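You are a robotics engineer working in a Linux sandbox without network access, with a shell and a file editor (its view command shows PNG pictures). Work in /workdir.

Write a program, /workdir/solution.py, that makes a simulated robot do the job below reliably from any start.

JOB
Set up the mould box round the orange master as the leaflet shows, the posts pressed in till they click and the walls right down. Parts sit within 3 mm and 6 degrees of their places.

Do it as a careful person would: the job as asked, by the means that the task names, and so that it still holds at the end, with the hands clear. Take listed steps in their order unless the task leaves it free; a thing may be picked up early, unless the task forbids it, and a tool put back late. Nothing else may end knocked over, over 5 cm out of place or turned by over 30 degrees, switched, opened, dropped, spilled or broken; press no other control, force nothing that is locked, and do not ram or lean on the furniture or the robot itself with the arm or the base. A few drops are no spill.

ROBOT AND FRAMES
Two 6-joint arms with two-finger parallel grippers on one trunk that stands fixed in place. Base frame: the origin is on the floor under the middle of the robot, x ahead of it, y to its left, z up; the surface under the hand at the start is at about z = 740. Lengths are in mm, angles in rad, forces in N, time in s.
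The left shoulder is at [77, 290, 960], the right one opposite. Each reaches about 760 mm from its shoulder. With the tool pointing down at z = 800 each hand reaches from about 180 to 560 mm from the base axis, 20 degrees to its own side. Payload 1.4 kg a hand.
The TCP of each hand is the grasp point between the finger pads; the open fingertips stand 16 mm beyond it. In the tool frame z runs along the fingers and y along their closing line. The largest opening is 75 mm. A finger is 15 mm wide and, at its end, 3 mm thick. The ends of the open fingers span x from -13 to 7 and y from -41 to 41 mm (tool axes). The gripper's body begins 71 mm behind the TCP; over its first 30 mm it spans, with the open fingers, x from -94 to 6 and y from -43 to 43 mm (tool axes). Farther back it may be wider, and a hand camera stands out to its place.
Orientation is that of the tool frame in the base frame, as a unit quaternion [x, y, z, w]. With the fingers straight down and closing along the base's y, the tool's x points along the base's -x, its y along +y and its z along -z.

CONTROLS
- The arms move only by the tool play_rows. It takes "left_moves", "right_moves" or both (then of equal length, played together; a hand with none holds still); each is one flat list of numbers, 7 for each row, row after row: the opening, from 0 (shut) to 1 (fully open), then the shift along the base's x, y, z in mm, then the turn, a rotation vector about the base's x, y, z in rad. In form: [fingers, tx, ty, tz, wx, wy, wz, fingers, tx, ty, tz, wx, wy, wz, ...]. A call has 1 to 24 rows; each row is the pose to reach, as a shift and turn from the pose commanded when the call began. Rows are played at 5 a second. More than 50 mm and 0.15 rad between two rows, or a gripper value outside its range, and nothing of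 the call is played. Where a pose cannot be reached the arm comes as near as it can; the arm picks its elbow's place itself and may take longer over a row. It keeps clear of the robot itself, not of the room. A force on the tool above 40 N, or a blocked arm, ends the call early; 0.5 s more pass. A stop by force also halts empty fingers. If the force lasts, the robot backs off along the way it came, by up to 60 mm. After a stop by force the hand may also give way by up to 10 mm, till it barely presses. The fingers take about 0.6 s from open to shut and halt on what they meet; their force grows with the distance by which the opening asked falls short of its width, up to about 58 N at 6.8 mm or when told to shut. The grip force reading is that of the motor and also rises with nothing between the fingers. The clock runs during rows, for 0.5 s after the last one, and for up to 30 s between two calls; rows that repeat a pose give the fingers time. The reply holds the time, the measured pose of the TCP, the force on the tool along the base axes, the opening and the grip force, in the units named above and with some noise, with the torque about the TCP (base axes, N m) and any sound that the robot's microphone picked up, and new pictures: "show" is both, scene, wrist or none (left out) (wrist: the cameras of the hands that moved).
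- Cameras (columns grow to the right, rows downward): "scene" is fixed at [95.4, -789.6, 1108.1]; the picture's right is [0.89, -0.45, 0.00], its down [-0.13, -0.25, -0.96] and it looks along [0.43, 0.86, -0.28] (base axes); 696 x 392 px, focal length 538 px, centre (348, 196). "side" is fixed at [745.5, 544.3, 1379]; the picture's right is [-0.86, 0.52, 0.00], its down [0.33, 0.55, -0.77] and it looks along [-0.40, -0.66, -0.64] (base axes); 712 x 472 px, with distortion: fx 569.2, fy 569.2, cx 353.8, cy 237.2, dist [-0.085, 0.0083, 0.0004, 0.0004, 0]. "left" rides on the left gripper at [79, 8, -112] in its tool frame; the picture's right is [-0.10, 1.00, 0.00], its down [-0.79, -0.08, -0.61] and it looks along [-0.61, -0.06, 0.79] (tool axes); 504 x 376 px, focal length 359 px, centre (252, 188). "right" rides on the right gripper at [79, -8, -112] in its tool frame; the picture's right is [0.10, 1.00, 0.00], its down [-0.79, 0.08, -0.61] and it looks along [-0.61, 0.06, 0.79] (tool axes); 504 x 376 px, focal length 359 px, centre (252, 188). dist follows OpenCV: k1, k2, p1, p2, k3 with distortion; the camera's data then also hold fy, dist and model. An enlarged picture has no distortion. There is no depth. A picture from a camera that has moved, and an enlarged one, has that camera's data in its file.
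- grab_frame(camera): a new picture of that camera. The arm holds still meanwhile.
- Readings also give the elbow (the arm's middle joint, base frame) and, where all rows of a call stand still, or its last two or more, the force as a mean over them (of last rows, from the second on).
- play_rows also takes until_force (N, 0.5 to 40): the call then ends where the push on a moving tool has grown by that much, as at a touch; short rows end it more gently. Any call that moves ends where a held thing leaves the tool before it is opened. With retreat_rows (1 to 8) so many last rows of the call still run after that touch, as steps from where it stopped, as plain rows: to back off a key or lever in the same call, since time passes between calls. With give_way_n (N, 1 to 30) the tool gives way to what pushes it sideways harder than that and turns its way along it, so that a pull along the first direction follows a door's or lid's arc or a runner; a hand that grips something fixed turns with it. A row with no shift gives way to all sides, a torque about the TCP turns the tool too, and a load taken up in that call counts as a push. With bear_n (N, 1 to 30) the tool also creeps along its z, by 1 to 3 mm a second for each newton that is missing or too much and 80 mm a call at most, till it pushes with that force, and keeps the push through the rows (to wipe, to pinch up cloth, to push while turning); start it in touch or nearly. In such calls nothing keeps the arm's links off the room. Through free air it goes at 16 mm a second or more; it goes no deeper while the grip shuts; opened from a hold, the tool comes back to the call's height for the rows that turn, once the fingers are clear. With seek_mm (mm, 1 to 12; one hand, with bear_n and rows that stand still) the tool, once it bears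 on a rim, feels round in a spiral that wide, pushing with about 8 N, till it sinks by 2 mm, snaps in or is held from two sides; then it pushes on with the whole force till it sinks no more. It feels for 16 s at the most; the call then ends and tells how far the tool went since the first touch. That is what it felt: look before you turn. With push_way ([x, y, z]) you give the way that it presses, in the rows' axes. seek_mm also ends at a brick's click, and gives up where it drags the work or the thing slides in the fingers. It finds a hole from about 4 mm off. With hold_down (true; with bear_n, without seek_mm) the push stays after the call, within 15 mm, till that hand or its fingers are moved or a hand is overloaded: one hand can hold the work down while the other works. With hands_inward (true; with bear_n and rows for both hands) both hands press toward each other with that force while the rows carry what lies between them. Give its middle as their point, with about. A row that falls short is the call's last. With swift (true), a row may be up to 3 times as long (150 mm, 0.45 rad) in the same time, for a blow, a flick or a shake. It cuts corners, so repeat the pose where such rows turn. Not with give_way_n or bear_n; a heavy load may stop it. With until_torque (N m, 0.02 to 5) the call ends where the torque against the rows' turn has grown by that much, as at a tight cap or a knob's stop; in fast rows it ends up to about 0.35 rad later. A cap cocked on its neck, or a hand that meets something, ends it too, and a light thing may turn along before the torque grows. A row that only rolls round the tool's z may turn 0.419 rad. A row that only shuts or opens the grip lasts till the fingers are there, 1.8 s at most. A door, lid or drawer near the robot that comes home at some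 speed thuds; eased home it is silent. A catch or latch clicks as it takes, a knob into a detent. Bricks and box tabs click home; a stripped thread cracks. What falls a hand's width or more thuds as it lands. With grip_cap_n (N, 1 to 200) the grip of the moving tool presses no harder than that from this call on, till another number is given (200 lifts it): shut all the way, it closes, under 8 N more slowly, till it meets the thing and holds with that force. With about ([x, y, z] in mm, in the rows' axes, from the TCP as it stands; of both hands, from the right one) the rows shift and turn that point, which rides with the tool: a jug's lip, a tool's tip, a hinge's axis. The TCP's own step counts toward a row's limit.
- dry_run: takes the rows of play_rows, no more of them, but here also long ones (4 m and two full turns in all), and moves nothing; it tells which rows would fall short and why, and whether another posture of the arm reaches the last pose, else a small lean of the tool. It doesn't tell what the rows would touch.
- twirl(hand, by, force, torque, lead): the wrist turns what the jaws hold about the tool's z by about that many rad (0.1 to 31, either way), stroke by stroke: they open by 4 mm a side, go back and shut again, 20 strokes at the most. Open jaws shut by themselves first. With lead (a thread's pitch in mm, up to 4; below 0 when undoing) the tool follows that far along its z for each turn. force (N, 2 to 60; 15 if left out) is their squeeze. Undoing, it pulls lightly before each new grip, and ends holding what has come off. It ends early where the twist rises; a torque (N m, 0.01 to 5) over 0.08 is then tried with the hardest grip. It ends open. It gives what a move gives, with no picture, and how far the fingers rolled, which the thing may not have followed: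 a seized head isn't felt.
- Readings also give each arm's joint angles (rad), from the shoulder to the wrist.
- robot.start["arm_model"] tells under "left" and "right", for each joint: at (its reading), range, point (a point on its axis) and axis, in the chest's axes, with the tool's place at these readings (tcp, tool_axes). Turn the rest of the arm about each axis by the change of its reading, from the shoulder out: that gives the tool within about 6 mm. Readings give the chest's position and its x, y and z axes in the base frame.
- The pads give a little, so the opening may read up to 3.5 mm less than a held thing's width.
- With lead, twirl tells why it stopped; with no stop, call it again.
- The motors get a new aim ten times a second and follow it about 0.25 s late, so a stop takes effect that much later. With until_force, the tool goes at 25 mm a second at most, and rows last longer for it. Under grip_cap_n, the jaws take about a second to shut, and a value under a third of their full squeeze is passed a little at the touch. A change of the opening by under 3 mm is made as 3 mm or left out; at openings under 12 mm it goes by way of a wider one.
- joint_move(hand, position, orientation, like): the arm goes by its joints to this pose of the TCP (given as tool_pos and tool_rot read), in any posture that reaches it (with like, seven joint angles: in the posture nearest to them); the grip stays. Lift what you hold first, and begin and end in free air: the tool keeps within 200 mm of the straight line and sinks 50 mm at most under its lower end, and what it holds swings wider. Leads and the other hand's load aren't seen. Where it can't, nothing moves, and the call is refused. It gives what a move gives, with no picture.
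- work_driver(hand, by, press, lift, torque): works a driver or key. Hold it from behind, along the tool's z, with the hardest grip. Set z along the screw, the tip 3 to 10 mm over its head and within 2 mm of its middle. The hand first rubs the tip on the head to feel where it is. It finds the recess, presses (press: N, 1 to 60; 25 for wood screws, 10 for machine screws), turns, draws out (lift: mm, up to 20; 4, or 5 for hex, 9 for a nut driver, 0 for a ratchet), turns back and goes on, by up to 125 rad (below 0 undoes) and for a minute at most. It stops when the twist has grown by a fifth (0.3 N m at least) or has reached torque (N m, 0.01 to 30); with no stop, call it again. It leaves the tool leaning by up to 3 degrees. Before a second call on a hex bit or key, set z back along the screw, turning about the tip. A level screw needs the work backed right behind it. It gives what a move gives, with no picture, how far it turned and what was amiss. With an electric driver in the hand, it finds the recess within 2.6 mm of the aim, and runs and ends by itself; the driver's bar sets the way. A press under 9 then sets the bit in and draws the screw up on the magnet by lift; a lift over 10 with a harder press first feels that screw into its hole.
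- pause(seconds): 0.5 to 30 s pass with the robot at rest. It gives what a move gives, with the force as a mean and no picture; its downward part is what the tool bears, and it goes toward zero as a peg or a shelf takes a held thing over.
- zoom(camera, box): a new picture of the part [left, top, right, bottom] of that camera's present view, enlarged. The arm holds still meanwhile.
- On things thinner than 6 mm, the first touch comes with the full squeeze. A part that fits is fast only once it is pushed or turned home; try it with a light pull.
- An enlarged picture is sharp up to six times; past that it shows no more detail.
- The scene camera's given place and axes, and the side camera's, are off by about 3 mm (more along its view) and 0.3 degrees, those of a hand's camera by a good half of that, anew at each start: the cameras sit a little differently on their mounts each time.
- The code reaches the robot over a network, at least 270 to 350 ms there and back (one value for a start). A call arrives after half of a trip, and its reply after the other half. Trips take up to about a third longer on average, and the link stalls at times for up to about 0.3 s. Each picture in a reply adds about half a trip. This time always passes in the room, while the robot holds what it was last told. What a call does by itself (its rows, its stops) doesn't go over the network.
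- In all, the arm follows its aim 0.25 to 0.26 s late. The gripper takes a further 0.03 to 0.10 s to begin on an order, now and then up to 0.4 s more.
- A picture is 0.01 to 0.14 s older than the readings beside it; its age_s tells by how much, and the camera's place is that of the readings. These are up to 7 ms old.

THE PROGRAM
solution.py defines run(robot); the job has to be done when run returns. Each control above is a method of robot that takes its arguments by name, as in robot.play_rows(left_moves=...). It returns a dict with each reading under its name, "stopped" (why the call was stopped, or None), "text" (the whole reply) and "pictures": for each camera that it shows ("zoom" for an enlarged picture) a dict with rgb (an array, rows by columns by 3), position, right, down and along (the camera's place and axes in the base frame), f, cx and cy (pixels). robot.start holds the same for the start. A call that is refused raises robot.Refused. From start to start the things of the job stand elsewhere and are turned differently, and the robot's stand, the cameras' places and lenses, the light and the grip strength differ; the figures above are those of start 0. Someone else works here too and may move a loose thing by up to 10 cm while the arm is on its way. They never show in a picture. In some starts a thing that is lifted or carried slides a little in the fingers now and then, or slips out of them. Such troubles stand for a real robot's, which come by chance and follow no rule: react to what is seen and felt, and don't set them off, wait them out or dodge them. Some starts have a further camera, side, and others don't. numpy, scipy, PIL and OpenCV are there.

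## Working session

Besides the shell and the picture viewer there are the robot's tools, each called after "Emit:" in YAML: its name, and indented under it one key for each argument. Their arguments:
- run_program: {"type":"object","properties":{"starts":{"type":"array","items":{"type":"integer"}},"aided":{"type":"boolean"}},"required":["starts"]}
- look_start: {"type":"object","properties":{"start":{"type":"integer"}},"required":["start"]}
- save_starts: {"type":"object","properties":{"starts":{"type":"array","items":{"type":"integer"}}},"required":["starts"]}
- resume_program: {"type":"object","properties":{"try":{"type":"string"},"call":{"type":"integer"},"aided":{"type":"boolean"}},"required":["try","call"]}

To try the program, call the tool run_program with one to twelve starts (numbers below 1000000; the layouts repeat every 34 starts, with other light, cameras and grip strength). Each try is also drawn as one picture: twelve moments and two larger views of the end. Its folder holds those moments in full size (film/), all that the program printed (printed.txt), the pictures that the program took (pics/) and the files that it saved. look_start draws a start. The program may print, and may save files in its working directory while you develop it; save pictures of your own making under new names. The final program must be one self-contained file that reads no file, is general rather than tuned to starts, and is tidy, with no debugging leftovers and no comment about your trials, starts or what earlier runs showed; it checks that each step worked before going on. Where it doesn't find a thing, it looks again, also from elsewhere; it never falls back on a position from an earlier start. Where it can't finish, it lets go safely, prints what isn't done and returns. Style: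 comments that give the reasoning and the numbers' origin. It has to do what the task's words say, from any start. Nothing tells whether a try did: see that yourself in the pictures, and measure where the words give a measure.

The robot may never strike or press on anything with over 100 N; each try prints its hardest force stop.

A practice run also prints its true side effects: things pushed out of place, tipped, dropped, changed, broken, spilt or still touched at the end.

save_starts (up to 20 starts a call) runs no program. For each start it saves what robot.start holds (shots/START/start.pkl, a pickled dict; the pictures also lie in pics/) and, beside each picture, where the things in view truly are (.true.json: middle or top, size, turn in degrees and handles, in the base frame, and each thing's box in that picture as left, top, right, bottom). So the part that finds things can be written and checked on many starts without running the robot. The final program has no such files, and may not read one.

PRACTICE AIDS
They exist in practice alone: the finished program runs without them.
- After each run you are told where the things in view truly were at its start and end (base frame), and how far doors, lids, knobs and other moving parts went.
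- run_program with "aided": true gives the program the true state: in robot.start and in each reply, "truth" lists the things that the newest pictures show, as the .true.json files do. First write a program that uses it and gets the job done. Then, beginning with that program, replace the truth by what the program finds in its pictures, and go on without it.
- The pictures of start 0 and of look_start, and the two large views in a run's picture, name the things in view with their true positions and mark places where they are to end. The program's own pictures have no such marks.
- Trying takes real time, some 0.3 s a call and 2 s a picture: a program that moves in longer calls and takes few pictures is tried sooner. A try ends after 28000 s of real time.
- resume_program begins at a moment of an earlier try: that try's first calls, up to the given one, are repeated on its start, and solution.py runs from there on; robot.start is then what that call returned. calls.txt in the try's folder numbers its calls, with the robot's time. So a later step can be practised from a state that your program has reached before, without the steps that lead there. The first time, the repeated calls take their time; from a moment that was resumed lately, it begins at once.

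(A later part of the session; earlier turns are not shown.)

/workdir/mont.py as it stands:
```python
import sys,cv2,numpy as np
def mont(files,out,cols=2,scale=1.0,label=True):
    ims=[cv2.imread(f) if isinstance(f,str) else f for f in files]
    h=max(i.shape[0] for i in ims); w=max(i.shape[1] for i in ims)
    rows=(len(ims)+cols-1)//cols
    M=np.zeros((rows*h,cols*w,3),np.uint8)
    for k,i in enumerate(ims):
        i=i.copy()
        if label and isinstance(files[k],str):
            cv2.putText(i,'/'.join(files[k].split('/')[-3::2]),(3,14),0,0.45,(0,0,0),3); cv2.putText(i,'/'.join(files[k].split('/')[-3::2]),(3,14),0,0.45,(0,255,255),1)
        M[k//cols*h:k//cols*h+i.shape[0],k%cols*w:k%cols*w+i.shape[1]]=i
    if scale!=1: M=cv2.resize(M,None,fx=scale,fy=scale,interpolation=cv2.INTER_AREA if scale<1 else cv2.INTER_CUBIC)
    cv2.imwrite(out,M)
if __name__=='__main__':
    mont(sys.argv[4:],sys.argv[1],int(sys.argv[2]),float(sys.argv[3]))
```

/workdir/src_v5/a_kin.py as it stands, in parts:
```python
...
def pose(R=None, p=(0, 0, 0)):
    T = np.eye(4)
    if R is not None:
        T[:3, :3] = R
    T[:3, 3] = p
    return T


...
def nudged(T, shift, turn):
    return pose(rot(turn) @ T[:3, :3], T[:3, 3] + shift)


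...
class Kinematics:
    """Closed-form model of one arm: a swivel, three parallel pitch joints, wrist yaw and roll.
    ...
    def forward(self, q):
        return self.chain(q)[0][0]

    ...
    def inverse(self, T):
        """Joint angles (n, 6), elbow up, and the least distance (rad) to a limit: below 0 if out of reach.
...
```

```bash
cd /workdir && export OMP_NUM_THREADS=1 OPENBLAS_NUM_THREADS=1; cat > t51.py <<'EOF'
import sys,pickle,numpy as np
from dev import *
D=pickle.load(open(sys.argv[1]+'/log.pkl','rb')); lo,hi=int(sys.argv[2]),int(sys.argv[3])
N={}
for n in D['notes']:
    if n[1] in('nudge','hover'): N.setdefault(n[0],[]).append((n[1],np.round(n[2],1).tolist()))
for i in range(lo,hi):
    n,kw,r=D['log'][i]
    if n=='play_rows':
        sd='left' if 'left_moves' in kw else 'right'; q=np.array(r[sd+'_joint angles'])[Kinematics.USED]
        bend=q[2]+np.arctan2(245,60)-np.pi/2
        print(i,sd[0],len(kw[sd+'_moves'])//7,np.round(np.degrees(q),1).tolist(),'bend %.2f'%bend,np.round(kw[sd+'_moves'][-6:-3],1).tolist(),[l[:90] for l in r['text'].split('\n') if 'short' in l or 'reach' in l or 'note' in l])
    for x in N.get(i,[]): print('      ',*x)
EOF
python3 t51.py runs/021_start129 549 586; python3 -c "
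import pickle;D=pickle.load(open('/workdir/runs/021_start129/log.pkl','rb'));print(D['log'][0][2]['arm_model']['right']['range'])"
```

```text
549 r 7 [16.1, 40.4, 92.9, 52.4, 98.8, -53.8] bend 1.38 [2.4, -0.2, 18.7] []
550 r 17 [41.6, 59.2, 42.2, 74.8, 101.5, -98.9] bend 0.50 [69.3, 248.9, 62.4] []
551 l 24 [5.5, 13.7, 87.9, 65.9, 59.4, -62.9] bend 1.29 [136.6, -230.7, 30.8] []
554 r 7 [42.7, 59.2, 44.4, 71.5, 104.6, -98.0] bend 0.53 [3.8, 3.7, 3.0] []
       hover [2.6, 3.3, -1.2, 0.3, 0.6, -0.5]
       nudge [2.6, 3.3, -1.2, 0.3, 0.6, -0.5]
557 r 3 [42.4, 58.5, 42.2, 73.5, 104.8, -98.3] bend 0.50 [4.6, -3.2, 16.4] []
       nudge [3.2, -1.3, 2.7, -0.2, 1.0, -0.5]
558 r 3 [42.4, 61.0, 39.7, 75.3, 103.7, -98.7] bend 0.45 [-4.0, -0.9, -29.4] []
       nudge [0.7, 2.8, -0.3, 0.1, 1.7, 0.0]
559 r 3 [42.4, 61.8, 38.0, 76.6, 103.9, -98.3] bend 0.42 [2.0, -0.8, 7.1] []
       nudge [0.6, 1.6, -0.1, -0.2, 1.8, -0.5]
560 r 3 [42.3, 62.2, 36.6, 77.5, 103.9, -98.3] bend 0.40 [0.6, 0.1, 0.9] []
       nudge [1.5, 0.7, 0.6, -0.3, 2.0, -0.6]
561 r 3 [42.3, 63.4, 35.1, 78.8, 103.8, -98.5] bend 0.37 [-2.2, -0.7, -5.4] []
       hover [-2.1, 1.5, -0.1, -0.8, 2.2, -0.2]
       nudge [-2.1, 1.5, -0.1, -0.8, 2.2, -0.2]
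564 r 3 [42.2, 64.0, 33.7, 79.3, 104.0, -98.6] bend 0.35 [4.0, 0.5, 3.9] []
       nudge [0.7, 2.2, 0.3, -0.8, 2.0, -0.1]
565 r 3 [42.2, 63.8, 35.6, 77.8, 104.2, -98.5] bend 0.38 [1.5, 0.1, 5.5] []
       nudge [2.2, 2.2, -1.4, -0.7, 1.6, -0.3]
566 r 3 [42.2, 62.8, 35.5, 79.3, 104.1, -98.5] bend 0.38 [-5.9, -3.0, -0.9] []
       nudge [-4.5, -3.1, 0.9, -1.3, 2.4, -0.3]
567 r 3 [42.2, 62.8, 37.3, 76.9, 104.2, -98.5] bend 0.41 [5.3, 3.4, 0.7] []
       nudge [1.0, 1.1, -1.0, -0.6, 1.6, -0.3]
568 r 3 [42.2, 62.3, 36.4, 77.7, 104.2, -98.6] bend 0.39 [-0.1, 1.4, 11.8] []
       hover [2.7, 0.2, -0.3, -0.7, 1.3, -0.1]
       nudge [2.7, 0.2, -0.3, -0.7, 1.3, -0.1]
571 r 3 [42.1, 62.5, 35.8, 78.3, 103.4, -98.7] bend 0.38 [-3.3, -0.5, -13.9] []
       nudge [0.3, 1.1, -0.4, -0.4, 1.8, -0.1]
572 r 3 [42.0, 63.1, 34.2, 78.7, 103.5, -98.2] bend 0.36 [2.6, -0.7, 1.3] []
       nudge [4.0, 2.4, 0.1, -0.3, 1.5, -0.9]
573 r 3 [41.9, 63.1, 33.2, 79.7, 102.8, -98.8] bend 0.34 [-1.5, 1.0, 4.6] []
       nudge [1.8, 2.9, 1.0, -0.1, 2.1, -0.3]
574 r 3 [41.9, 64.0, 33.4, 80.6, 102.8, -98.8] bend 0.34 [-3.4, -6.1, -12.2] []
       nudge [-3.0, -1.4, -1.2, -0.6, 2.6, -0.3]
575 r 3 [41.8, 64.2, 32.7, 80.9, 102.8, -98.9] bend 0.33 [3.4, 2.5, 7.6] []
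       hover [-2.0, -1.6, -0.5, -0.6, 2.6, -0.2]
       nudge [-2.0, -1.6, -0.5, -0.6, 2.6, -0.2]
578 r 3 [41.8, 64.4, 31.8, 81.2, 102.7, -98.9] bend 0.31 [-0.4, 1.7, 0.3] []
       nudge [-0.9, 0.0, 0.1, -0.4, 2.6, -0.2]
579 r 3 [41.8, 65.6, 31.8, 82.5, 102.8, -99.0] bend 0.31 [-6.4, -7.1, -15.9] []
       nudge [-6.6, -5.6, -2.4, -1.1, 3.2, -0.1]
580 r 3 [41.7, 65.3, 32.2, 81.7, 102.7, -98.9] bend 0.32 [1.3, 2.5, 6.1] []
       nudge [-3.8, -4.1, -2.3, -0.7, 2.9, -0.4]
581 r 3 [41.7, 65.5, 30.6, 82.2, 102.7, -98.9] bend 0.29 [1.6, 0.5, 1.7] []
       nudge [-1.4, -2.0, -1.0, -0.6, 2.8, -0.4]
582 r 3 [41.7, 65.4, 31.9, 81.4, 102.8, -99.0] bend 0.32 [0.6, 0.5, 1.3] []
       hover [-2.2, -2.5, -2.3, -0.4, 2.8, -0.4]
585 r 7 [41.7, 66.0, 31.3, 82.0, 102.7, -98.9] bend 0.31 [-4.1, -3.7, -27.7] []
[[-2.58309, 3.01942], [-1.53589, 2.05949], [0.0, 0.0], [0.03491, 3.05433], [-1.53589, 1.53589], [0.03491, 3.10669], [-2.05949, 2.05949]]
```

```bash
cd /workdir && export OMP_NUM_THREADS=1 OPENBLAS_NUM_THREADS=1; cat > t52.py <<'EOF'
import sys,pickle,numpy as np
from dev import *
def aims(run):
    D=pickle.load(open(run+'/log.pkl','rb')); st=D['log'][0][2]
    K={s:Kinematics(st,s) for s in('left','right')}; T={}; out=[]
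    for i,(n,kw,r) in enumerate(D['log']):
        if 'refused' in r: continue
        if n=='joint_move': T[kw['hand']]=pose(Rotation.from_quat(kw['orientation']).as_matrix(),kw['position'])
        if n=='play_rows':
            sd='left' if 'left_moves' in kw else 'right'
            if r['stopped'] or 'out of reach' in r['text']: T.pop(sd,None)
            if sd not in T: continue
            m=kw[sd+'_moves'][-6:]; T[sd]=nudged(T[sd],np.array(m[:3]),np.array(m[3:]))
            lb=Kinematics.LEAST_BEND; Kinematics.LEAST_BEND=0.05; a=K[sd].inverse(T[sd])[0][0]; Kinematics.LEAST_BEND=lb
            q=np.array(r[sd+'_joint angles'])[Kinematics.USED]
            out.append((i,sd,a,q,K[sd].forward(q)[:3,3]-r[sd+'_tool_pos'],len(kw[sd+'_moves'])//7))
    return out
if __name__=='__main__':
  for i,sd,a,q,e,n in aims(sys.argv[1]):
    if int(sys.argv[2])<=i<=int(sys.argv[3]) and sd==sys.argv[4]: print(i,n,'bend %.2f'%(q[2]+np.arctan2(245,60)-np.pi/2),'aim-q',np.degrees(a-q).round(1),'model-read',e.round(1))
EOF
python3 t52.py runs/021_start129 480 635 right
```

```text
485 22 bend 0.54 aim-q [-0.3  0.5 -0.4  1.  -0.2 -0.4] model-read [ 0.3  0.  -0.1]
490 15 bend 0.96 aim-q [ 0.4 -0.3  1.7 -0.7  0.5 -0.6] model-read [-0.3 -0.2 -0.3]
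492 7 bend 1.00 aim-q [ 0.2 -0.2  1.4 -0.5  0.2 -0.4] model-read [-0.3  0.5 -0.5]
493 3 bend 0.98 aim-q [-0.  -1.   1.3 -0.5  0.5  0. ] model-read [0.1 0.7 0.3]
494 3 bend 0.98 aim-q [-0.  -0.1  1.3 -0.6  0.5  0. ] model-read [0.  0.4 0.1]
495 3 bend 0.98 aim-q [-0.  -0.2  1.5 -0.1  0.1  0. ] model-read [0.2 0.4 0. ]
496 3 bend 0.96 aim-q [-0.2 -0.4  1.2 -0.3  0.1 -0.3] model-read [0.2 0.4 0.7]
497 1 bend 0.96 aim-q [-0.2 -0.4  1.3 -0.6  0.2 -0.3] model-read [-0.1  0.4  0.6]
498 7 bend 0.90 aim-q [-0.  -1.9  1.2 -0.1  0.2 -0.1] model-read [ 0.  -0.2 -0.3]
499 24 bend 0.98 aim-q [ 0.5 -0.1  0.5  0.2 -0.   0.2] model-read [ 0.2 -0.3  0.3]
500 1 bend 0.98 aim-q [ 0.5 -0.1  0.4  0.2 -0.   0.2] model-read [-0.2 -0.5 -0.1]
505 8 bend 1.07 aim-q [ 0.4 -1.6  1.1 -0.5  0.1 -0.1] model-read [ 0.2 -0.3 -0.2]
508 3 bend 1.07 aim-q [ 0.  -1.5 -0.1  0.6 -0.8 -0.4] model-read [-0.2 -0.4 -0.2]
509 3 bend 1.07 aim-q [ 0.1 -0.1  0.   0.2 -0.5 -0.7] model-read [ 0.4  0.1 -0.1]
510 3 bend 1.07 aim-q [ 0.1 -1.   0.1  0.5 -0.2  0. ] model-read [0.4 0.1 0.1]
511 3 bend 1.06 aim-q [ 0.  -0.1  0.3  0.  -0.5 -0.5] model-read [-0.   0.2 -0.1]
512 3 bend 1.05 aim-q [ 0.1 -0.2  0.3  0.4  0.   0.2] model-read [ 0.  -0.2 -0.2]
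515 3 bend 1.05 aim-q [ 0.  -0.2  0.2  0.4  0.  -0.5] model-read [-0.5 -0.1 -0.3]
516 3 bend 1.05 aim-q [ 0.   0.  -0.   0.1  0.  -0.5] model-read [-0.2 -0.1 -0.3]
517 3 bend 1.05 aim-q [ 0.  -0.2  0.3  0.4  0.   0.1] model-read [0.4 0.2 0.2]
518 3 bend 1.05 aim-q [ 0.   0.  -0.   0.7  0.   0. ] model-read [0.4 0.2 0.3]
519 3 bend 1.04 aim-q [ 0.  -0.1  0.1  0.2  0.   0. ] model-read [-0.6  0.2 -0.2]
522 7 bend 1.04 aim-q [0.  0.2 0.4 0.3 0.  0. ] model-read [-0.3  0.1  0.1]
523 11 bend 1.10 aim-q [ 0.3 -1.8  1.6 -1.   0.3  0.3] model-read [ 0.  -0.1  0.1]
524 9 bend 1.08 aim-q [-0.4 -0.1  0.4  0.1 -0.3 -0.4] model-read [0.1 0.1 0.1]
527 10 bend 1.14 aim-q [-0.1 -0.4  0.8 -0.1 -0.4 -0.3] model-read [ 0.2  0.  -0.1]
528 6 bend 1.15 aim-q [-0.1 -0.   1.3 -1.1  0.3 -0.1] model-read [-0.1 -0.2 -0. ]
531 4 bend 1.15 aim-q [-0.1  0.  -0.  -0.1  0.1 -0.1] model-read [-0.4  0.4 -0.1]
532 1 bend 1.15 aim-q [-0.1  0.  -0.   0.1  0.1 -0.1] model-read [-0.4  0.4 -0.1]
533 7 bend 1.09 aim-q [ 0.1 -1.6  0.2  0.2  0.   0.1] model-read [ 0.2 -0.   0.2]
534 1 bend 1.09 aim-q [ 0.  -1.4  0.3  0.2 -0.1 -0.2] model-read [ 0.1 -0.   0.5]
539 22 bend 1.36 aim-q [-0.1  0.1  0.9 -0.2  0.5 -0.1] model-read [-0.6  0.2 -0.3]
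544 6 bend 1.39 aim-q [ 0.1 -0.   1.1 -0.5  0.5 -0.1] model-read [-0.2 -0.3 -0. ]
546 7 bend 1.43 aim-q [ 0.3 -0.1  1.2 -0.5  0.1  0.5] model-read [-0.1 -0.6 -0.4]
547 3 bend 1.42 aim-q [ 0.2 -1.1  0.4 -0.1 -0.   0.4] model-read [ 0.3 -0.1  0.2]
548 1 bend 1.42 aim-q [ 0.2 -1.1  0.7 -0.6  0.1  0.2] model-read [ 0.5 -0.2  0.3]
549 7 bend 1.38 aim-q [-0.  -2.1  0.6  0.   0.1  0. ] model-read [ 0.1  0.2 -0.1]
550 17 bend 0.50 aim-q [ 0.7 -1.2  2.  -0.9  0.8 -0.1] model-read [-0.  -0.3  0.1]
554 7 bend 0.53 aim-q [ 0.6 -2.8  3.3 -1.8  0.8  0.3] model-read [-0.  -0.4  0. ]
557 3 bend 0.50 aim-q [ 0.3 -2.3  2.2 -0.9  0.7 -0.3] model-read [ 0.1 -0.3 -0.3]
558 3 bend 0.45 aim-q [-0.  -0.6  2.5 -1.1  0.  -0.1] model-read [-0.   0.   0.1]
559 3 bend 0.42 aim-q [-0.  -0.8  1.7 -0.6  0.6  0.1] model-read [ 0.   0.6 -0.4]
560 3 bend 0.40 aim-q [ 0.1 -0.4  1.4 -0.3  0.7  0. ] model-read [ 0.2 -0.2  0.1]
561 3 bend 0.37 aim-q [-0.  -1.2  3.  -1.3  0.1 -0.4] model-read [ 0.4 -0.1  0.3]
564 3 bend 0.35 aim-q [ 0.1 -0.6  1.6 -0.5  0.8  0.1] model-read [-0.1  0.1  0.3]
565 3 bend 0.38 aim-q [-0.  -2.7  3.  -1.5  0.7 -0.1] model-read [-0.  -0.2 -0.2]
566 3 bend 0.38 aim-q [-0.  -1.8  3.2 -1.5  0.1  0. ] model-read [-0.2  0.3 -0.3]
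567 3 bend 0.41 aim-q [-0.  -2.3  2.5 -1.5  0.4 -0. ] model-read [0.  0.4 0.1]
568 3 bend 0.39 aim-q [-0.  -1.9  0.9 -0.2 -0.   0.1] model-read [-0.2  0.3  0.5]
571 3 bend 0.38 aim-q [ 0.1 -0.2  0.6  0.1  0.1  0.1] model-read [-0.3  0.3  0.2]
572 3 bend 0.36 aim-q [ 0.1 -0.6  1.6 -0.4  0.5  0.1] model-read [ 0.1 -0.   0.8]
573 3 bend 0.34 aim-q [ 0.1 -1.4  2.8 -1.   0.2 -0.2] model-read [-0.2 -0.3 -0.1]
574 3 bend 0.34 aim-q [-0.  -0.9  2.7 -0.9  0.6  0. ] model-read [-0.2  0.2 -0.1]
575 3 bend 0.33 aim-q [ 0.1 -1.5  2.5 -1.4  0.8  0.1] model-read [-0.6  0.4 -0.2]
578 3 bend 0.31 aim-q [-0.  -1.9  3.4 -1.8  0.1  0. ] model-read [-0.3  0.5 -0.2]
579 3 bend 0.31 aim-q [-0.  -1.2  3.4 -1.3  0.4 -0.4] model-read [-0.3  0.4 -0.4]
580 3 bend 0.32 aim-q [ 0.1 -1.7  3.  -1.   0.1  0.4] model-read [ 0.1  0.1 -0.3]
581 3 bend 0.29 aim-q [-0.  -2.1  4.7 -1.8 -0.   0. ] model-read [-0.3  0.1 -0.3]
582 3 bend 0.32 aim-q [-0.  -2.1  3.3 -1.2 -0.1  0.1] model-read [-0.2  0.   0.6]
585 7 bend 0.31 aim-q [-0.   0.5  4.  -1.8 -0.   0. ] model-read [ 0.1 -0.1 -0.1]
586 24 bend 0.59 aim-q [ 0.5 -0.4  2.4 -3.2  0.3  0.5] model-read [ 0.6 -0.2  0.3]
587 2 bend 0.59 aim-q [ 0.5 -0.4  2.3 -3.2  0.3  0.5] model-read [ 0.3 -0.7 -0.1]
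588 10 bend 0.57 aim-q [-0.1  2.   3.1 -3.8 -1.1 -0.2] model-read [ 0.1 -0.4 -0.6]
591 7 bend 0.49 aim-q [ 0.2 -0.7  1.6 -0.6 -0.   0.2] model-read [ 0.2 -0.3  0.2]
592 8 bend 0.37 aim-q [ 0.1 -0.9  1.5 -0.3  0.1  0. ] model-read [ 0.4 -0.3 -0.1]
594 6 bend 0.36 aim-q [-0.  -2.6  2.5 -1.5 -0.   0. ] model-read [-0.1 -0.2  0. ]
597 5 bend 0.37 aim-q [ 0.4 -0.5  2.4 -1.2  0.   0.2] model-read [ 0.3 -0.   0.3]
601 11 bend 0.56 aim-q [ 0.5 -2.   1.9 -0.7  1.1  0.4] model-read [-0.2  0.8 -0.1]
604 3 bend 0.55 aim-q [ 0.1 -1.7  0.2  0.1 -0.1 -0.3] model-read [-0.3  0.1 -0.3]
605 3 bend 0.54 aim-q [ 0.1 -0.1  0.8 -0.   0.1 -0.2] model-read [ 0.2  0.2 -0.6]
606 3 bend 0.52 aim-q [ 0.2 -0.7  1.3 -0.5 -0.1  0.2] model-read [ 0.1 -0.4 -0.1]
607 3 bend 0.50 aim-q [ 0.4 -0.3  1.  -0.3  0.7  0.1] model-read [-0.6  0.2  0. ]
608 3 bend 0.45 aim-q [ 0.2 -1.5  2.6 -1.1  0.1 -0.4] model-read [-0.1 -0.1  0.3]
611 3 bend 0.41 aim-q [ 0.1 -1.   2.3 -0.6 -0.1  0. ] model-read [-0.2  0.2 -0.3]
612 3 bend 0.41 aim-q [ 0.1 -1.7  2.8 -1.1 -0.   0.1] model-read [-0.2  0.2 -0.2]
613 3 bend 0.35 aim-q [ 0.1 -1.6  3.4 -1.5  0.   0. ] model-read [0.6 0.3 0.6]
614 3 bend 0.32 aim-q [-0.  -2.1  4.8 -2.   0.1 -0.3] model-read [-0.1  0.4  0.2]
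615 3 bend 0.36 aim-q [ 0.2 -2.4  2.8 -0.9  0.6  0.1] model-read [ 0.2 -0.  -0.4]
618 11 bend 0.56 aim-q [ 0.5 -2.3  2.1 -1.2  0.9  0.3] model-read [-0.1  0.   0.1]
621 3 bend 0.54 aim-q [ 0.3 -1.9  1.1 -0.3  0.3 -0.1] model-read [-0.2  0.  -0.7]
622 3 bend 0.53 aim-q [ 0.8  0.5  0.4 -0.3  0.9  0.6] model-read [-0.  -0.1  0.2]
623 3 bend 0.51 aim-q [ 0.3 -0.9  1.2 -0.6 -0.1  0.1] model-read [ 0.3 -0.4 -0.1]
624 3 bend 0.48 aim-q [ 0.6 -0.3  2.2 -0.7  0.7  0.3] model-read [-0.1 -0.   0.2]
625 3 bend 0.45 aim-q [ 0.2 -0.6  1.5 -0.5  0.1 -0.1] model-read [-0.3  0.5  0.2]
628 7 bend 0.43 aim-q [ 0.2 -0.6  2.4 -0.6  0.3 -0.1] model-read [-0.2  0.3 -0.2]
629 18 bend 0.61 aim-q [ 0.7 -2.4  2.3 -1.3  0.9  0.3] model-read [ 0.2 -0.5  0.3]
630 9 bend 0.62 aim-q [-0.  -1.7  1.4 -0.1 -0.6 -0.3] model-read [ 0.  -0.   0.6]
633 11 bend 0.67 aim-q [ 0.4 -1.3  2.4 -2.3  0.9  0.3] model-read [ 0.  -0.3 -0.1]
634 8 bend 0.69 aim-q [ 0.2 -0.4  2.4 -1.3 -0.   0.2] model-read [ 0.3 -0.2  0.1]
```

```bash
cd /workdir; ls; wc -l src/*.py; cat src/f_arm.py
```

```text
__pycache__
build.sh
cal0.pkl
cals.pkl
data.py
dev.py
ed.py
exp1.py
exp10.py
exp11.py
exp12.py
exp2.py
exp3.py
exp4.py
exp5.py
exp6.py
exp7.py
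exp8.py
exp9.py
exp_base.py
feas.py
feas2.py
feas3.py
floors.pkl
h_job_v1.py
leaf.pkl
m1.py
m2.py
m3.py
m4.py
m5.py
m6.py
m7.py
m8.py
maps.py
mont.py
nl.py
offs.pkl
ov.py
pics
plate_par.pkl
plate_sg.pkl
q.py
runs
search.pkl
shots
sight.pkl
solution.py
src
src_v2
src_v3
src_v4
src_v5
st.py
start0
t1.py
t10.py
t11.py
t12.py
t13.py
t14.py
t15.py
t16.py
t17.py
t18.py
t19.py
t2.py
t20.py
t21.py
t22.py
t23.py
t24.py
t25.py
t26.py
t27.py
t28.py
t29.py
t3.py
t30.py
t31.py
t32.py
t33.py
t34.py
t35.py
t36.py
t37.py
t38.py
t39.py
t4.py
t40.py
t41.py
t42.py
t43.py
t44.py
t45.py
t46.py
t47.py
t48.py
t49.py
t5.py
t50.py
t51.py
t52.py
t6.py
t7.py
t8.py
t9.py
tr.py
truth.py
   176 src/a_kin.py
   335 src/b_vision.py
   326 src/c_parts.py
   174 src/d_find.py
    53 src/dev_log.py
   306 src/e_plan.py
   275 src/f_arm.py
   396 src/g_scene.py
   489 src/h_job.py
  2530 total


# ---------------------------------------------------------------- moving an arm

class Trouble(Exception):
    """A move didn't go as planned; the job looks again and makes a new plan."""


class Moved(Trouble):
    """The things aren't as they were last seen, and have to be found anew."""


class Stopped(Trouble):
    """The robot ended a move early: by force, or to keep clear of itself."""


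class Arm:
    """One arm. Its commands are kept as joint angles, since friction and give are the joints' own."""
    # Measured on the robot. A sliding joint stops LAG short of its aim, give or take SCATTER.
    LAG = np.array([0.26, 0.78, 0.45, 0.36, 0.36, 0.32]) * DEG
    SCATTER = np.array([0.12, 0.25, 0.3, 0.2, 0.15, 0.15]) * DEG
    STIFFNESS = np.array([75, 75, 75, 11, 11, 11]) * 1000.0        # N mm per rad that the aim lies off
    GAINS = np.array([-0.55, 0, -0.5, -0.9, -0.2, 0]) * DEG     # play and sag, see Kinematics.errors

    def __init__(self, robot, side):
        self.robot, self.side = robot, side
        self.motors = Kinematics(robot.start, side)                 # as the robot reckons
        self.true = Kinematics(robot.start, side, self.GAINS)       # with the errors that the pictures show
        self.solve = self.true.inverse
        self.held, self.in_hand, self.snapped = None, None, False
        self.shunned = []           # tool poses at which something has gone wrong
        self.far = 625.0            # nothing is mapped beyond this x: the leaflet may stand there, leaning back 1 in 2
        # Where it waits: beside the robot and high up, out of the other arm's way.
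        outward = np.sign(self.true.origin[1])
        self.berth = self.solve(pose(rot_z(0.5 * outward) @ np.diag([-1.0, 1, -1]), [290, 440 * outward, 960]))[0][0]
        self.read(robot.start)
        self.aim, self.aim_known, self.opening = self.q, False, 75.0
        self.lens = View(robot.start["pictures"][side])
        read_tool = pose(Rotation.from_quat(robot.start[side + "_tool_rot"]).as_matrix(), robot.start[side + "_tool_pos"])
        self.given_mount = self.mount = inv(read_tool) @ self.lens.pose

    def read(self, reply):
        self.q = np.array(reply[self.side + "_joint angles"])[Kinematics.USED]
        self.width = reply[self.side + "_gripper_width"]
        self.snapped |= "snap" in reply.get("text", "")

    @property
    def tool(self):
        return self.true.forward(self.q)

    @property
    def part(self):
        return self.tool @ self.in_hand

    def play(self, aims, **options):
        """Plays joint aims, one a row; steps over the limit for a row are split."""
        rows = []
        low = self.motors.low.copy()
        low[2] = Kinematics.LEAST_BEND - np.arctan2(*Kinematics.FORE) + np.pi / 2 - 0.03
        aims = np.clip(aims, low + 0.005, self.motors.high - 0.005)
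        for a, b in zip([self.aim, *aims], aims):
            shift, turn = gap(self.motors.forward(a), self.motors.forward(b))
            n = 1 + int(max(np.linalg.norm(shift) / 46, np.linalg.norm(turn) / 0.14))
            rows += list(np.linspace(a, b, n + 1)[1:])
        for first in range(0, len(rows), 24):
            start, some = self.motors.forward(self.aim), rows[first:first + 24]
            moves = [float(v) for T in self.motors.chain(some)[0] for v in np.r_[self.opening / 75, np.r_[gap(start, T)]]]
            reply = self.robot.play_rows(**{self.side + "_moves": moves}, **options)
            self.read(reply)
            stopped = reply["stopped"] or "out of reach" in reply["text"] and "a row was out of reach"
            if stopped:
                # The robot has set its own aim near where the arm stands.
                self.aim, self.aim_known = self.q, False
            else:
                self.aim = some[-1]
            # The thinnest part reads 3.8 mm.
            if self.held and self.width < 2:
                thing = self.let_go()
                thing.astray = True
                raise Moved("the %s slipped out" % thing.kind.name)
            if stopped:
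                raise Stopped("the %s arm stopped: %s" % (self.side, stopped))

    def let_go(self):
        """Leaves the held thing on the books where it is now."""
        thing, self.held.T, self.held = self.held, self.part, None
        return thing

    def take_aim(self):
        """In free air: rows are relative to the robot's aim, which only joint_move sets outright."""
        T = self.motors.forward(self.aim)
        try:
            self.read(self.robot.joint_move(hand=self.side, position=T[:3, 3].tolist(),
                                            orientation=Rotation.from_matrix(T[:3, :3]).as_quat().tolist(),
                                            like=np.insert(self.aim, 2, 0).tolist()))
            self.aim_known = True
        except self.robot.Refused:
            pass

    def leaning(self, point, force):
        """How far the aims must lie beyond the joints for a point of the hand to bear down with this force.

        The robot calls an arm blocked if a joint lies 0.16 rad off its aim. A slanting push spares a slanting wrist.
        """
        forces = np.array([(x, y, -force) for x in range(-8, 9) for y in range(-8, 9)])
        leans = forces @ self.true.jacobian(self.q, point)[:3] / self.STIFFNESS
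        return leans[np.argmin(np.hypot(*forces[:, :2].T) + 300 * np.maximum(np.abs(leans).max(1) - 0.125, 0))]

    def follow(self, path, step=40.0, lean=np.zeros(6)):
        """Goes along joint angles (n, 6) at about `step` mm a row, each aim led by its joint's lag."""
        path = np.vstack([self.q, path])
        tools = self.true.chain(path)[0]
        turns = np.linalg.norm(np.diff(path, axis=0), axis=1)
        way = np.r_[0, np.cumsum(np.maximum(np.linalg.norm(np.diff(tools[:, :3, 3], axis=0), axis=1), 300 * turns) + 1e-6)]
        n = int(np.ceil(way[-1] / step)) + 2
        speed = np.minimum(np.minimum(np.arange(n) + 1, n - np.arange(n)), 3.0)
        stops = np.r_[0, np.cumsum(speed)] * way[-1] / speed.sum()
        rows = np.stack([np.interp(stops, way, joint) for joint in path.T], 1)
        aims, lead, turned = [], np.zeros(6), rows[0]
        for row in rows[1:]:
            # A joint that has hardly anywhere to go is left sticking where it is.
            going = np.abs(row - turned) > 0.15 * DEG
            lead, turned = np.where(going, np.sign(row - turned) * self.LAG, lead), np.where(going, row, turned)
            aims.append(row + lead + lean)
        self.play(aims + aims[-1:] * 2)         # the arm needs 0.9 s to come to rest

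    def line(self, start, end):
        """Joint angles along the straight way between two tool poses."""
        return self.solve([between(start, end, s) for s in np.linspace(0, 1, 9)[1:]])[0]

    def straight(self, goal, step=20.0, **options):
        self.follow(self.line(self.tool, goal), step, **options)

    def rise(self, height, step=20.0):
        self.straight(shifted(self.tool, height * UP), step)

    def lowest(self, tools):
        """How high the hand and what it holds are at their lowest: over the table, the robot's platform or the leaflet's slope."""
        points = np.vstack(hand_solids(self.opening) + ([apply(self.in_hand, self.held.kind.corners)] if self.held else []))
        world = points @ tools[:, :3, :3].transpose(0, 2, 1) + tools[:, None, :3, 3]
        x, z = world[:, :, 0], world[:, :, 2]
        return (z - np.clip(3.5 * (195 - x), 0, 70) - np.maximum(2 * (x - self.far) - 70, 0)).min(1)

    def lifted(self, q, height):
        """The same postures, raised as far as needed to clear a height; at full reach they come inward."""
        tools = self.true.chain(q)[0]
        for _ in range(3):
            tools[:, 2, 3] += np.maximum(height - self.lowest(self.true.chain(q)[0]), 0)
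            q = self.solve(tools)[0]
        return q

    def clear_of(self, height, step=12.0):
        """Straight up till the hand and what it holds are over a height."""
        self.straight(self.true.forward(self.lifted(self.q, height)), step)

    def travel(self, goal, height):
        """Up to a height that clears the things, across by the joints, and down to the goal."""
        if not self.aim_known:
            self.clear_of(height, 20)
            self.take_aim()
        across = self.lifted(np.linspace(*self.lifted(np.vstack([self.q, self.solve(goal)[0]]), height), 25), height)
        first, last = self.true.chain(across[[0, -1]])[0]
        self.follow(np.vstack([self.line(self.tool, first), across, self.line(last, goal)]))
        self.aim_known &= np.abs(self.aim - self.q).max() < 2.5 * DEG

    def nudge(self, errors, held_still=()):
        """One small move that makes errors(q) least; a joint that moves lands a little off, so few are moved."""
        now = errors(self.q)
        slopes = np.stack([(errors(self.q + 1e-3 * e) - now) / 1e-3 for e in np.eye(6)], 1)
        best, least = np.zeros(6), np.inf
        for moved in np.array(list(product((False, True), repeat=6))[1:]):
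            if not moved[list(held_still)].any():
                A = slopes[:, moved]
                turn = np.linalg.solve(A.T @ A + np.eye(moved.sum()) / (6 * DEG) ** 2, -A.T @ now)
                cost = ((now + A @ turn) ** 2).sum() + ((A * self.SCATTER[moved]) ** 2).sum()
                if cost < least:
                    best, least = np.zeros(6), cost
                    best[moved] = turn
        aim = self.q + best + np.sign(best) * self.LAG
        # A joint that stuck though it was asked the same way before is asked a little harder.
        stuck = np.sign(best) * (self.aim - aim) > -0.1 * DEG
        self.play([np.where(stuck & (best != 0), self.aim + np.sign(best) * 0.15 * DEG, aim)] * 3)

    def settle(self, errors, tries):
        """Nudges till no error is over 1; tells whether that was reached."""
        for _ in range(tries):
            if np.abs(errors(self.q)).max() < 1:
                return True
            self.robot.note("nudge", errors(self.q))  #DEV
            self.nudge(errors)
        return np.abs(errors(self.q)).max() < 1

    def sunk(self, q, point, depth):
        """The joint angles at which the shoulder alone has lowered a point (tool axes) by `depth`."""
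        rate = self.true.jacobian(q, apply(self.true.forward(q), point))[2, 1]
        return q - np.eye(6)[1] * depth / rate

    def sink(self, point, depth):
        """Lowers by the shoulder alone: the other joints stick, so the way is an arc that is known exactly."""
        goal = self.aim.copy()
        goal[1] = self.sunk(self.q, point, depth)[1] + self.LAG[1]
        self.play([*np.linspace(self.aim, goal, 6)[1:], goal, goal])

    def relax(self):
        """Takes the aim back to where the arm stands, so that it won't jump when the fingers open."""
        self.play([*np.linspace(self.aim, self.q, 4)[1:], self.q])

    def grip(self, opening, **options):
        self.opening = opening
        self.play([self.aim], **options)

    def aimed(self, target, azimuth, slant, distance, roll=0.0):
        """Tool pose that shows the target clear of the fingers, in the middle of the picture's upper half."""
        ray = unit(self.mount[:3, :3] @ [0, -0.24, 1])
        R = rot_z(azimuth) @ rot([0, np.arcsin(-ray[0]) - slant * DEG, 0]) @ np.diag([-1.0, 1, -1]) @ rot(roll * DEG * ray)
        return pose(R, target - R @ (self.mount[:3, 3] + distance * ray))

    def facing(self, height, target, distance, turn=0.0, slant=0.0, roll=0.0):
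        """Tool pose within reach that shows the target, with the hand above a height (None if there is none).

        It looks `turn` degrees aside from the shoulder's line, from at least that distance and `slant` off the vertical.
        """
        azimuth = np.arctan2(*(target - self.true.origin)[1::-1]) + turn * DEG
        for steep, back in sorted(product(np.arange(slant, 70, 5), range(0, 200, 20)), key=lambda way: way[0] + way[1] / 5):
            T = self.aimed(target, azimuth, steep, distance + back, roll)
            if self.solve(T)[1][0] > 0.05 and self.lowest(T[None])[0] > height:
                return T
        return None

    def body(self, q):
        """Balls (middles, radii) that hold the arm and its hand in each of these postures."""
        tools, joints, _ = self.true.chain(q)
        links = np.concatenate([np.linspace(joints[:, k], joints[:, k + 1], 7) for k in (1, 2, 3)]).reshape(-1, 3)
        hand = np.vstack([apply(T, hand_points(75)[0][::25]) for T in tools])
        return np.vstack([links, hand]), np.r_[np.full(len(links), 60.0), np.full(len(hand), 12.0)]

    def sees(self, tools, points):
        """For each tool pose the share of the points that lie in the camera's picture; a grazing sight counts less."""
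        cameras = tools @ self.mount
        rays = points - cameras[:, None, :3, 3]
        steep = np.clip(-2 * unit(rays)[:, :, 2], 0, 1) ** 2
        return (self.lens.inside(self.lens.pixels(rays @ cameras[:, :3, :3]), 8) * steep).mean(1)

    def view(self, picture):
        """The picture, with the camera where it truly is."""
        view = View(picture)
        view.q = self.motors.inverse(view.pose @ inv(self.given_mount))[0][0]
        view.tool = self.true.forward(view.q)
        view.side = self.side  #DEV
        view.pose = view.tool @ self.mount
        # The fingers recede behind their pads, so a thin wall shows between them to its far end.
        view.covers = [(hand_shape(round(max(self.width + 1, 9))), view.tool, 0.0 if self.held else 1.5)]
        return view

    def picture(self):
        return self.view(self.robot.grab_frame(camera=self.side)["pictures"][self.side])

    def zoom(self, points, most=4.0):
        """An enlarged picture that holds the points, as far as the camera sees them."""
        self.lens.pose, size = self.tool @ self.mount, self.lens.size
        pixels = np.clip(self.lens.project(points), 0, size)
        share = np.clip(((np.ptp(pixels, axis=0) + 24) / size).max(), 1 / most, 1)
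        if share > 0.85:
            return self.picture()
        corner = np.clip((pixels.min(0) + pixels.max(0) - share * size) / 2, 0, (1 - share) * size)
        box = [int(v) for v in (*corner, *(corner + share * size))]
        return self.view(self.robot.zoom(camera=self.side, box=box)["pictures"]["zoom"])

    def find_mount(self, view):
        """The open fingers show how far the camera sits from its given place. Tells whether they did."""
        view.covers = []
        T, support = fit([(view, [])], finger_edges(), view.tool, (2, 2, 2, 0.15, 0.15, 0.15), 5, view.tool[:3, :3])
        if support > 0.6:
            self.mount = pose(None, -(inv(view.tool) @ T)[:3, 3]) @ self.mount
        return support > 0.6
```

```bash
cd /workdir; cat src/a_kin.py; cat src/dev_log.py; cat build.sh; cat exp9.py
```

```text
from contextlib import suppress
from functools import lru_cache
from itertools import islice, product

import numpy as np
import cv2
from scipy.linalg import block_diag
from scipy.optimize import least_squares
from scipy.spatial import ConvexHull
from scipy.spatial.transform import Rotation

UP = np.array([0.0, 0.0, 1.0])
DEG = np.pi / 180


# ---------------------------------------------------------------- poses (4 x 4, mm)

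def pose(R=None, p=(0, 0, 0)):
    T = np.eye(4)
    if R is not None:
        T[:3, :3] = R
    T[:3, 3] = p
    return T


def inv(T):
    R = T[:3, :3].T
    return pose(R, -R @ T[:3, 3])


def rot(v):
    return cv2.Rodrigues(np.asarray(v, float))[0]


def rotvec(R):
    return Rotation.from_matrix(R).as_rotvec()


def rot_z(a):
    return rot([0, 0, a])


def apply(T, pts):
    return np.asarray(pts, float) @ T[:3, :3].T + T[:3, 3]


def shifted(T, d):
    return pose(T[:3, :3], T[:3, 3] + d)


def unit(v):
    v = np.asarray(v, float)
    return v / np.maximum(np.linalg.norm(v, axis=-1, keepdims=True), 1e-12)


def turn_between(a, b):
    """The least turn that takes one direction to another."""
    return unit(np.cross(a, b) + 1e-9) * np.arccos(np.clip(a @ b, -1, 1))


def wrap(a, period=2 * np.pi):
    return (a + period / 2) % period - period / 2


def gap(A, B):
    """Shift and turn (base axes) that take pose A to pose B."""
    return B[:3, 3] - A[:3, 3], rotvec(B[:3, :3] @ A[:3, :3].T)


def nudged(T, shift, turn):
    return pose(rot(turn) @ T[:3, :3], T[:3, 3] + shift)


def between(A, B, s):
    shift, turn = gap(A, B)
    return nudged(A, s * shift, s * turn)


# ---------------------------------------------------------------- kinematics

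class Kinematics:
    """Closed-form model of one arm: a swivel, three parallel pitch joints, wrist yaw and roll.

    The link lengths are those of robot.start["arm_model"], turned back to the straight posture.
    """
    SHOULDER_OUT, UPPER, FORE, WRIST = 20.0, 264.0, (245.0, 60.0), 74.0
    TCP = np.array([44.0, 0.0, 166.3])      # from the crossing of the last two axes, tool axes
    LEAST_BEND = 0.4                        # a straighter elbow adds 10 mm of reach and steers badly
    USED = [0, 1, 3, 4, 5, 6]               # the third of the seven readings is no joint
    HOME = np.array([0, 0.3, 1.56, 1.27, 1.57, 0])      # the hand straight down, ahead of its shoulder

    def __init__(self, start, side, gains=np.zeros(6)):
        model = start["arm_model"][side]
        self.sign = float(np.sign(model["axis"][0][2]))
        self.origin = self.shoulder = np.array([*model["point"][0][:2], model["point"][1][2]]) + np.round(start["chest position"])
        self.low, self.high = np.array(model["range"])[self.USED].T
        # The true joint angles less their readings: in the home posture, and for each rad away from it.
        self.offsets, self.gains = np.zeros(6), gains
        self.home = self.forward(self.HOME)[:3, 3]

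    def errors(self, q):
        return self.offsets + self.gains * (q - self.HOME)

    def set_offsets(self, offsets):
        """Measured on the robot: whatever the offsets, the TCP's place reads true in the home posture."""
        self.offsets, self.origin = offsets, self.shoulder
        self.origin = self.shoulder + self.home - self.forward(self.HOME)[:3, 3]

    def chain(self, q):
        """For joint angles (n, 6): tool poses (n, 4, 4), and a point and the direction of each axis."""
        q = np.atleast_2d(q + self.errors(q))
        n = len(q)
        az = self.sign * q[:, 0]
        out = np.stack([np.cos(az), np.sin(az), np.zeros(n)], 1)
        side = np.cross(UP, out)

        def pitched(a):
            c, s = np.cos(a)[:, None], np.sin(a)[:, None]
            return c * out - s * UP, s * out + c * UP

        shoulder = self.origin + self.SHOULDER_OUT * out
        elbow = shoulder + self.UPPER * pitched(q[:, 1])[1]
        ahead, above = pitched(q[:, 1] + q[:, 2] - np.pi / 2)
        wrist = elbow + self.FORE[0] * ahead + self.FORE[1] * above
        ahead, above = pitched(q[:, 1] + q[:, 2] + q[:, 3] - np.pi / 2)
        cross = wrist + self.WRIST * ahead
        yaw = (-self.sign * (q[:, 4] - np.pi / 2))[:, None]
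        z = np.cos(yaw) * ahead + np.sin(yaw) * side
        y0 = np.cross(above, z)
        roll = (self.sign * q[:, 5])[:, None]
        x = -np.cos(roll) * above + np.sin(roll) * y0
        T = np.tile(np.eye(4), (n, 1, 1))
        T[:, :3, :3] = np.stack([x, np.cross(z, x), z], 2)
        T[:, :3, 3] = cross + T[:, :3, :3] @ self.TCP
        points = np.stack([np.tile(self.origin, (n, 1)), shoulder, elbow, wrist, cross, cross], 1)
        axes = np.stack([np.tile(self.sign * UP, (n, 1)), side, side, side, -self.sign * above, self.sign * z], 1)
        return T, points, axes

    def forward(self, q):
        return self.chain(q)[0][0]

    def jacobian(self, q, point):
        """Shift (mm) and turn of a point that rides with the tool, per rad of each joint: (6, 6)."""
        _, points, axes = self.chain(q)
        return np.hstack([np.cross(axes[0], point - points[0]), axes[0]]).T

    def inverse(self, T):
        """Joint angles (n, 6), elbow up, and the least distance (rad) to a limit: below 0 if out of reach.

        For a pose out of reach the angles are those of a near pose within the limits.
        """
        T = np.asarray(T).reshape(-1, 4, 4)
        R = T[:, :3, :3]
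        w = T[:, :3, 3] - R @ self.TCP - self.origin
        az = np.arctan2(w[:, 1], w[:, 0])
        out = np.stack([np.cos(az), np.sin(az), np.zeros(len(T))], 1)
        side = np.cross(UP, out)
        x, z = R[:, :, 0], R[:, :, 2]
        yaw = np.arcsin(np.clip((z * side).sum(1), -1, 1))
        pitch = wrap(np.arctan2(-z[:, 2], (z * out).sum(1)) - 0.8) + 0.8
        above = np.sin(pitch)[:, None] * out + np.cos(pitch)[:, None] * UP
        roll = np.arctan2((x * np.cross(above, z)).sum(1), -(x * above).sum(1))
        r = np.hypot(w[:, 0], w[:, 1]) - self.SHOULDER_OUT - self.WRIST * np.cos(pitch)
        h = w[:, 2] + self.WRIST * np.sin(pitch)
        fore, kink = np.hypot(*self.FORE), np.arctan2(self.FORE[0], self.FORE[1])
        c = (r * r + h * h - self.UPPER ** 2 - fore ** 2) / (2 * self.UPPER * fore)
        least = self.LEAST_BEND + self.errors(self.LEAST_BEND - kink + np.pi / 2)[2]
        spare = np.where(c < 1, np.arccos(np.clip(c, -1, 1)), 1 - c) - least
        bend = np.maximum(spare, 0) + least
        q2 = np.arctan2(r, h) - np.arctan2(fore * np.sin(bend), self.UPPER + fore * np.cos(bend))
        q3 = bend - kink + np.pi / 2
        q = np.stack([self.sign * az, q2, q3, pitch - q2 - q3 + np.pi / 2,
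                      np.pi / 2 - self.sign * yaw, self.sign * roll], 1)
        q -= self.errors(q) / (1 + self.gains)
        margin = np.minimum(np.minimum(q - self.low, self.high - q).min(1), spare)
        return np.clip(q, self.low, self.high), margin

# ---------------------------------------------------------------- development only
import pickle, hashlib, time as _time, traceback, signal, threading, os, sys
WALL_LIMIT = globals().get("WALL_LIMIT", 600)
CPU_GAP_LIMIT = 200
def _strip(r):
    out = dict(r)
    out["pictures"] = {c: dict(p, rgb=hashlib.md5(np.ascontiguousarray(p["rgb"]).tobytes()).hexdigest()) for c, p in (r.get("pictures") or {}).items()}
    return out
class Watchdog(BaseException):
    pass
class Logged:
    def __init__(self, robot):
        self.r = robot; self.start = robot.start; self.Refused = robot.Refused
        self.log = [("start", {}, _strip(robot.start))]
        self.notes = []; self.t0 = _time.time(); self.cpu = _time.process_time(); self.wait = {}
    def note(self, *a):
        self.notes.append((len(self.log) - 1,) + a)
    def __getattr__(self, name):
        f = getattr(self.r, name)
        def call(**kw):
            t = _time.time()
            if t - self.t0 > WALL_LIMIT: raise Watchdog("wall limit")
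            try:
                r = f(**kw)
            except self.Refused as e:
                self.log.append((name, kw, {"refused": str(e)})); raise
            finally:
                self.cpu = _time.process_time()
            w = self.wait.setdefault(name, [0, 0.0]); w[0] += 1; w[1] = round(w[1] + _time.time() - t, 1)
            self.log.append((name, kw, _strip(r)))
            return r
        return call
    def save(self):
        pickle.dump({"log": self.log, "notes": self.notes}, open("log.pkl", "wb"))
_run = run
def run(robot):
    global LOG
    L = LOG = Logged(robot)
    t0 = _time.process_time()
    done = threading.Event(); main = threading.main_thread().ident
    def guard():
        while not done.wait(5):
            if _time.process_time() - L.cpu > CPU_GAP_LIMIT or _time.time() - L.t0 > WALL_LIMIT + 90:
                print("WATCHDOG"); traceback.print_stack(sys._current_frames()[main], file=sys.stdout); L.save(); sys.stdout.flush(); os._exit(1)
    threading.Thread(target=guard, daemon=True).start()
    try:
        _run(L)
    except Watchdog as e:
        print("WATCHDOG", e)
    finally:
        done.set(); L.save()
        print("cpu %.0f s, wall %.0f s, %d calls" % (_time.process_time() - t0, _time.time() - L.t0, len(L.log) - 1), L.wait)
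#!/bin/sh
# build.sh [extra files...]: development build with the logging wrapper
cd /workdir && cat src/[a-z]_*.py "$@" src/dev_log.py > solution.py && python3 -m py_compile solution.py
WALL_LIMIT = 2200
MISHAPS = 6
```

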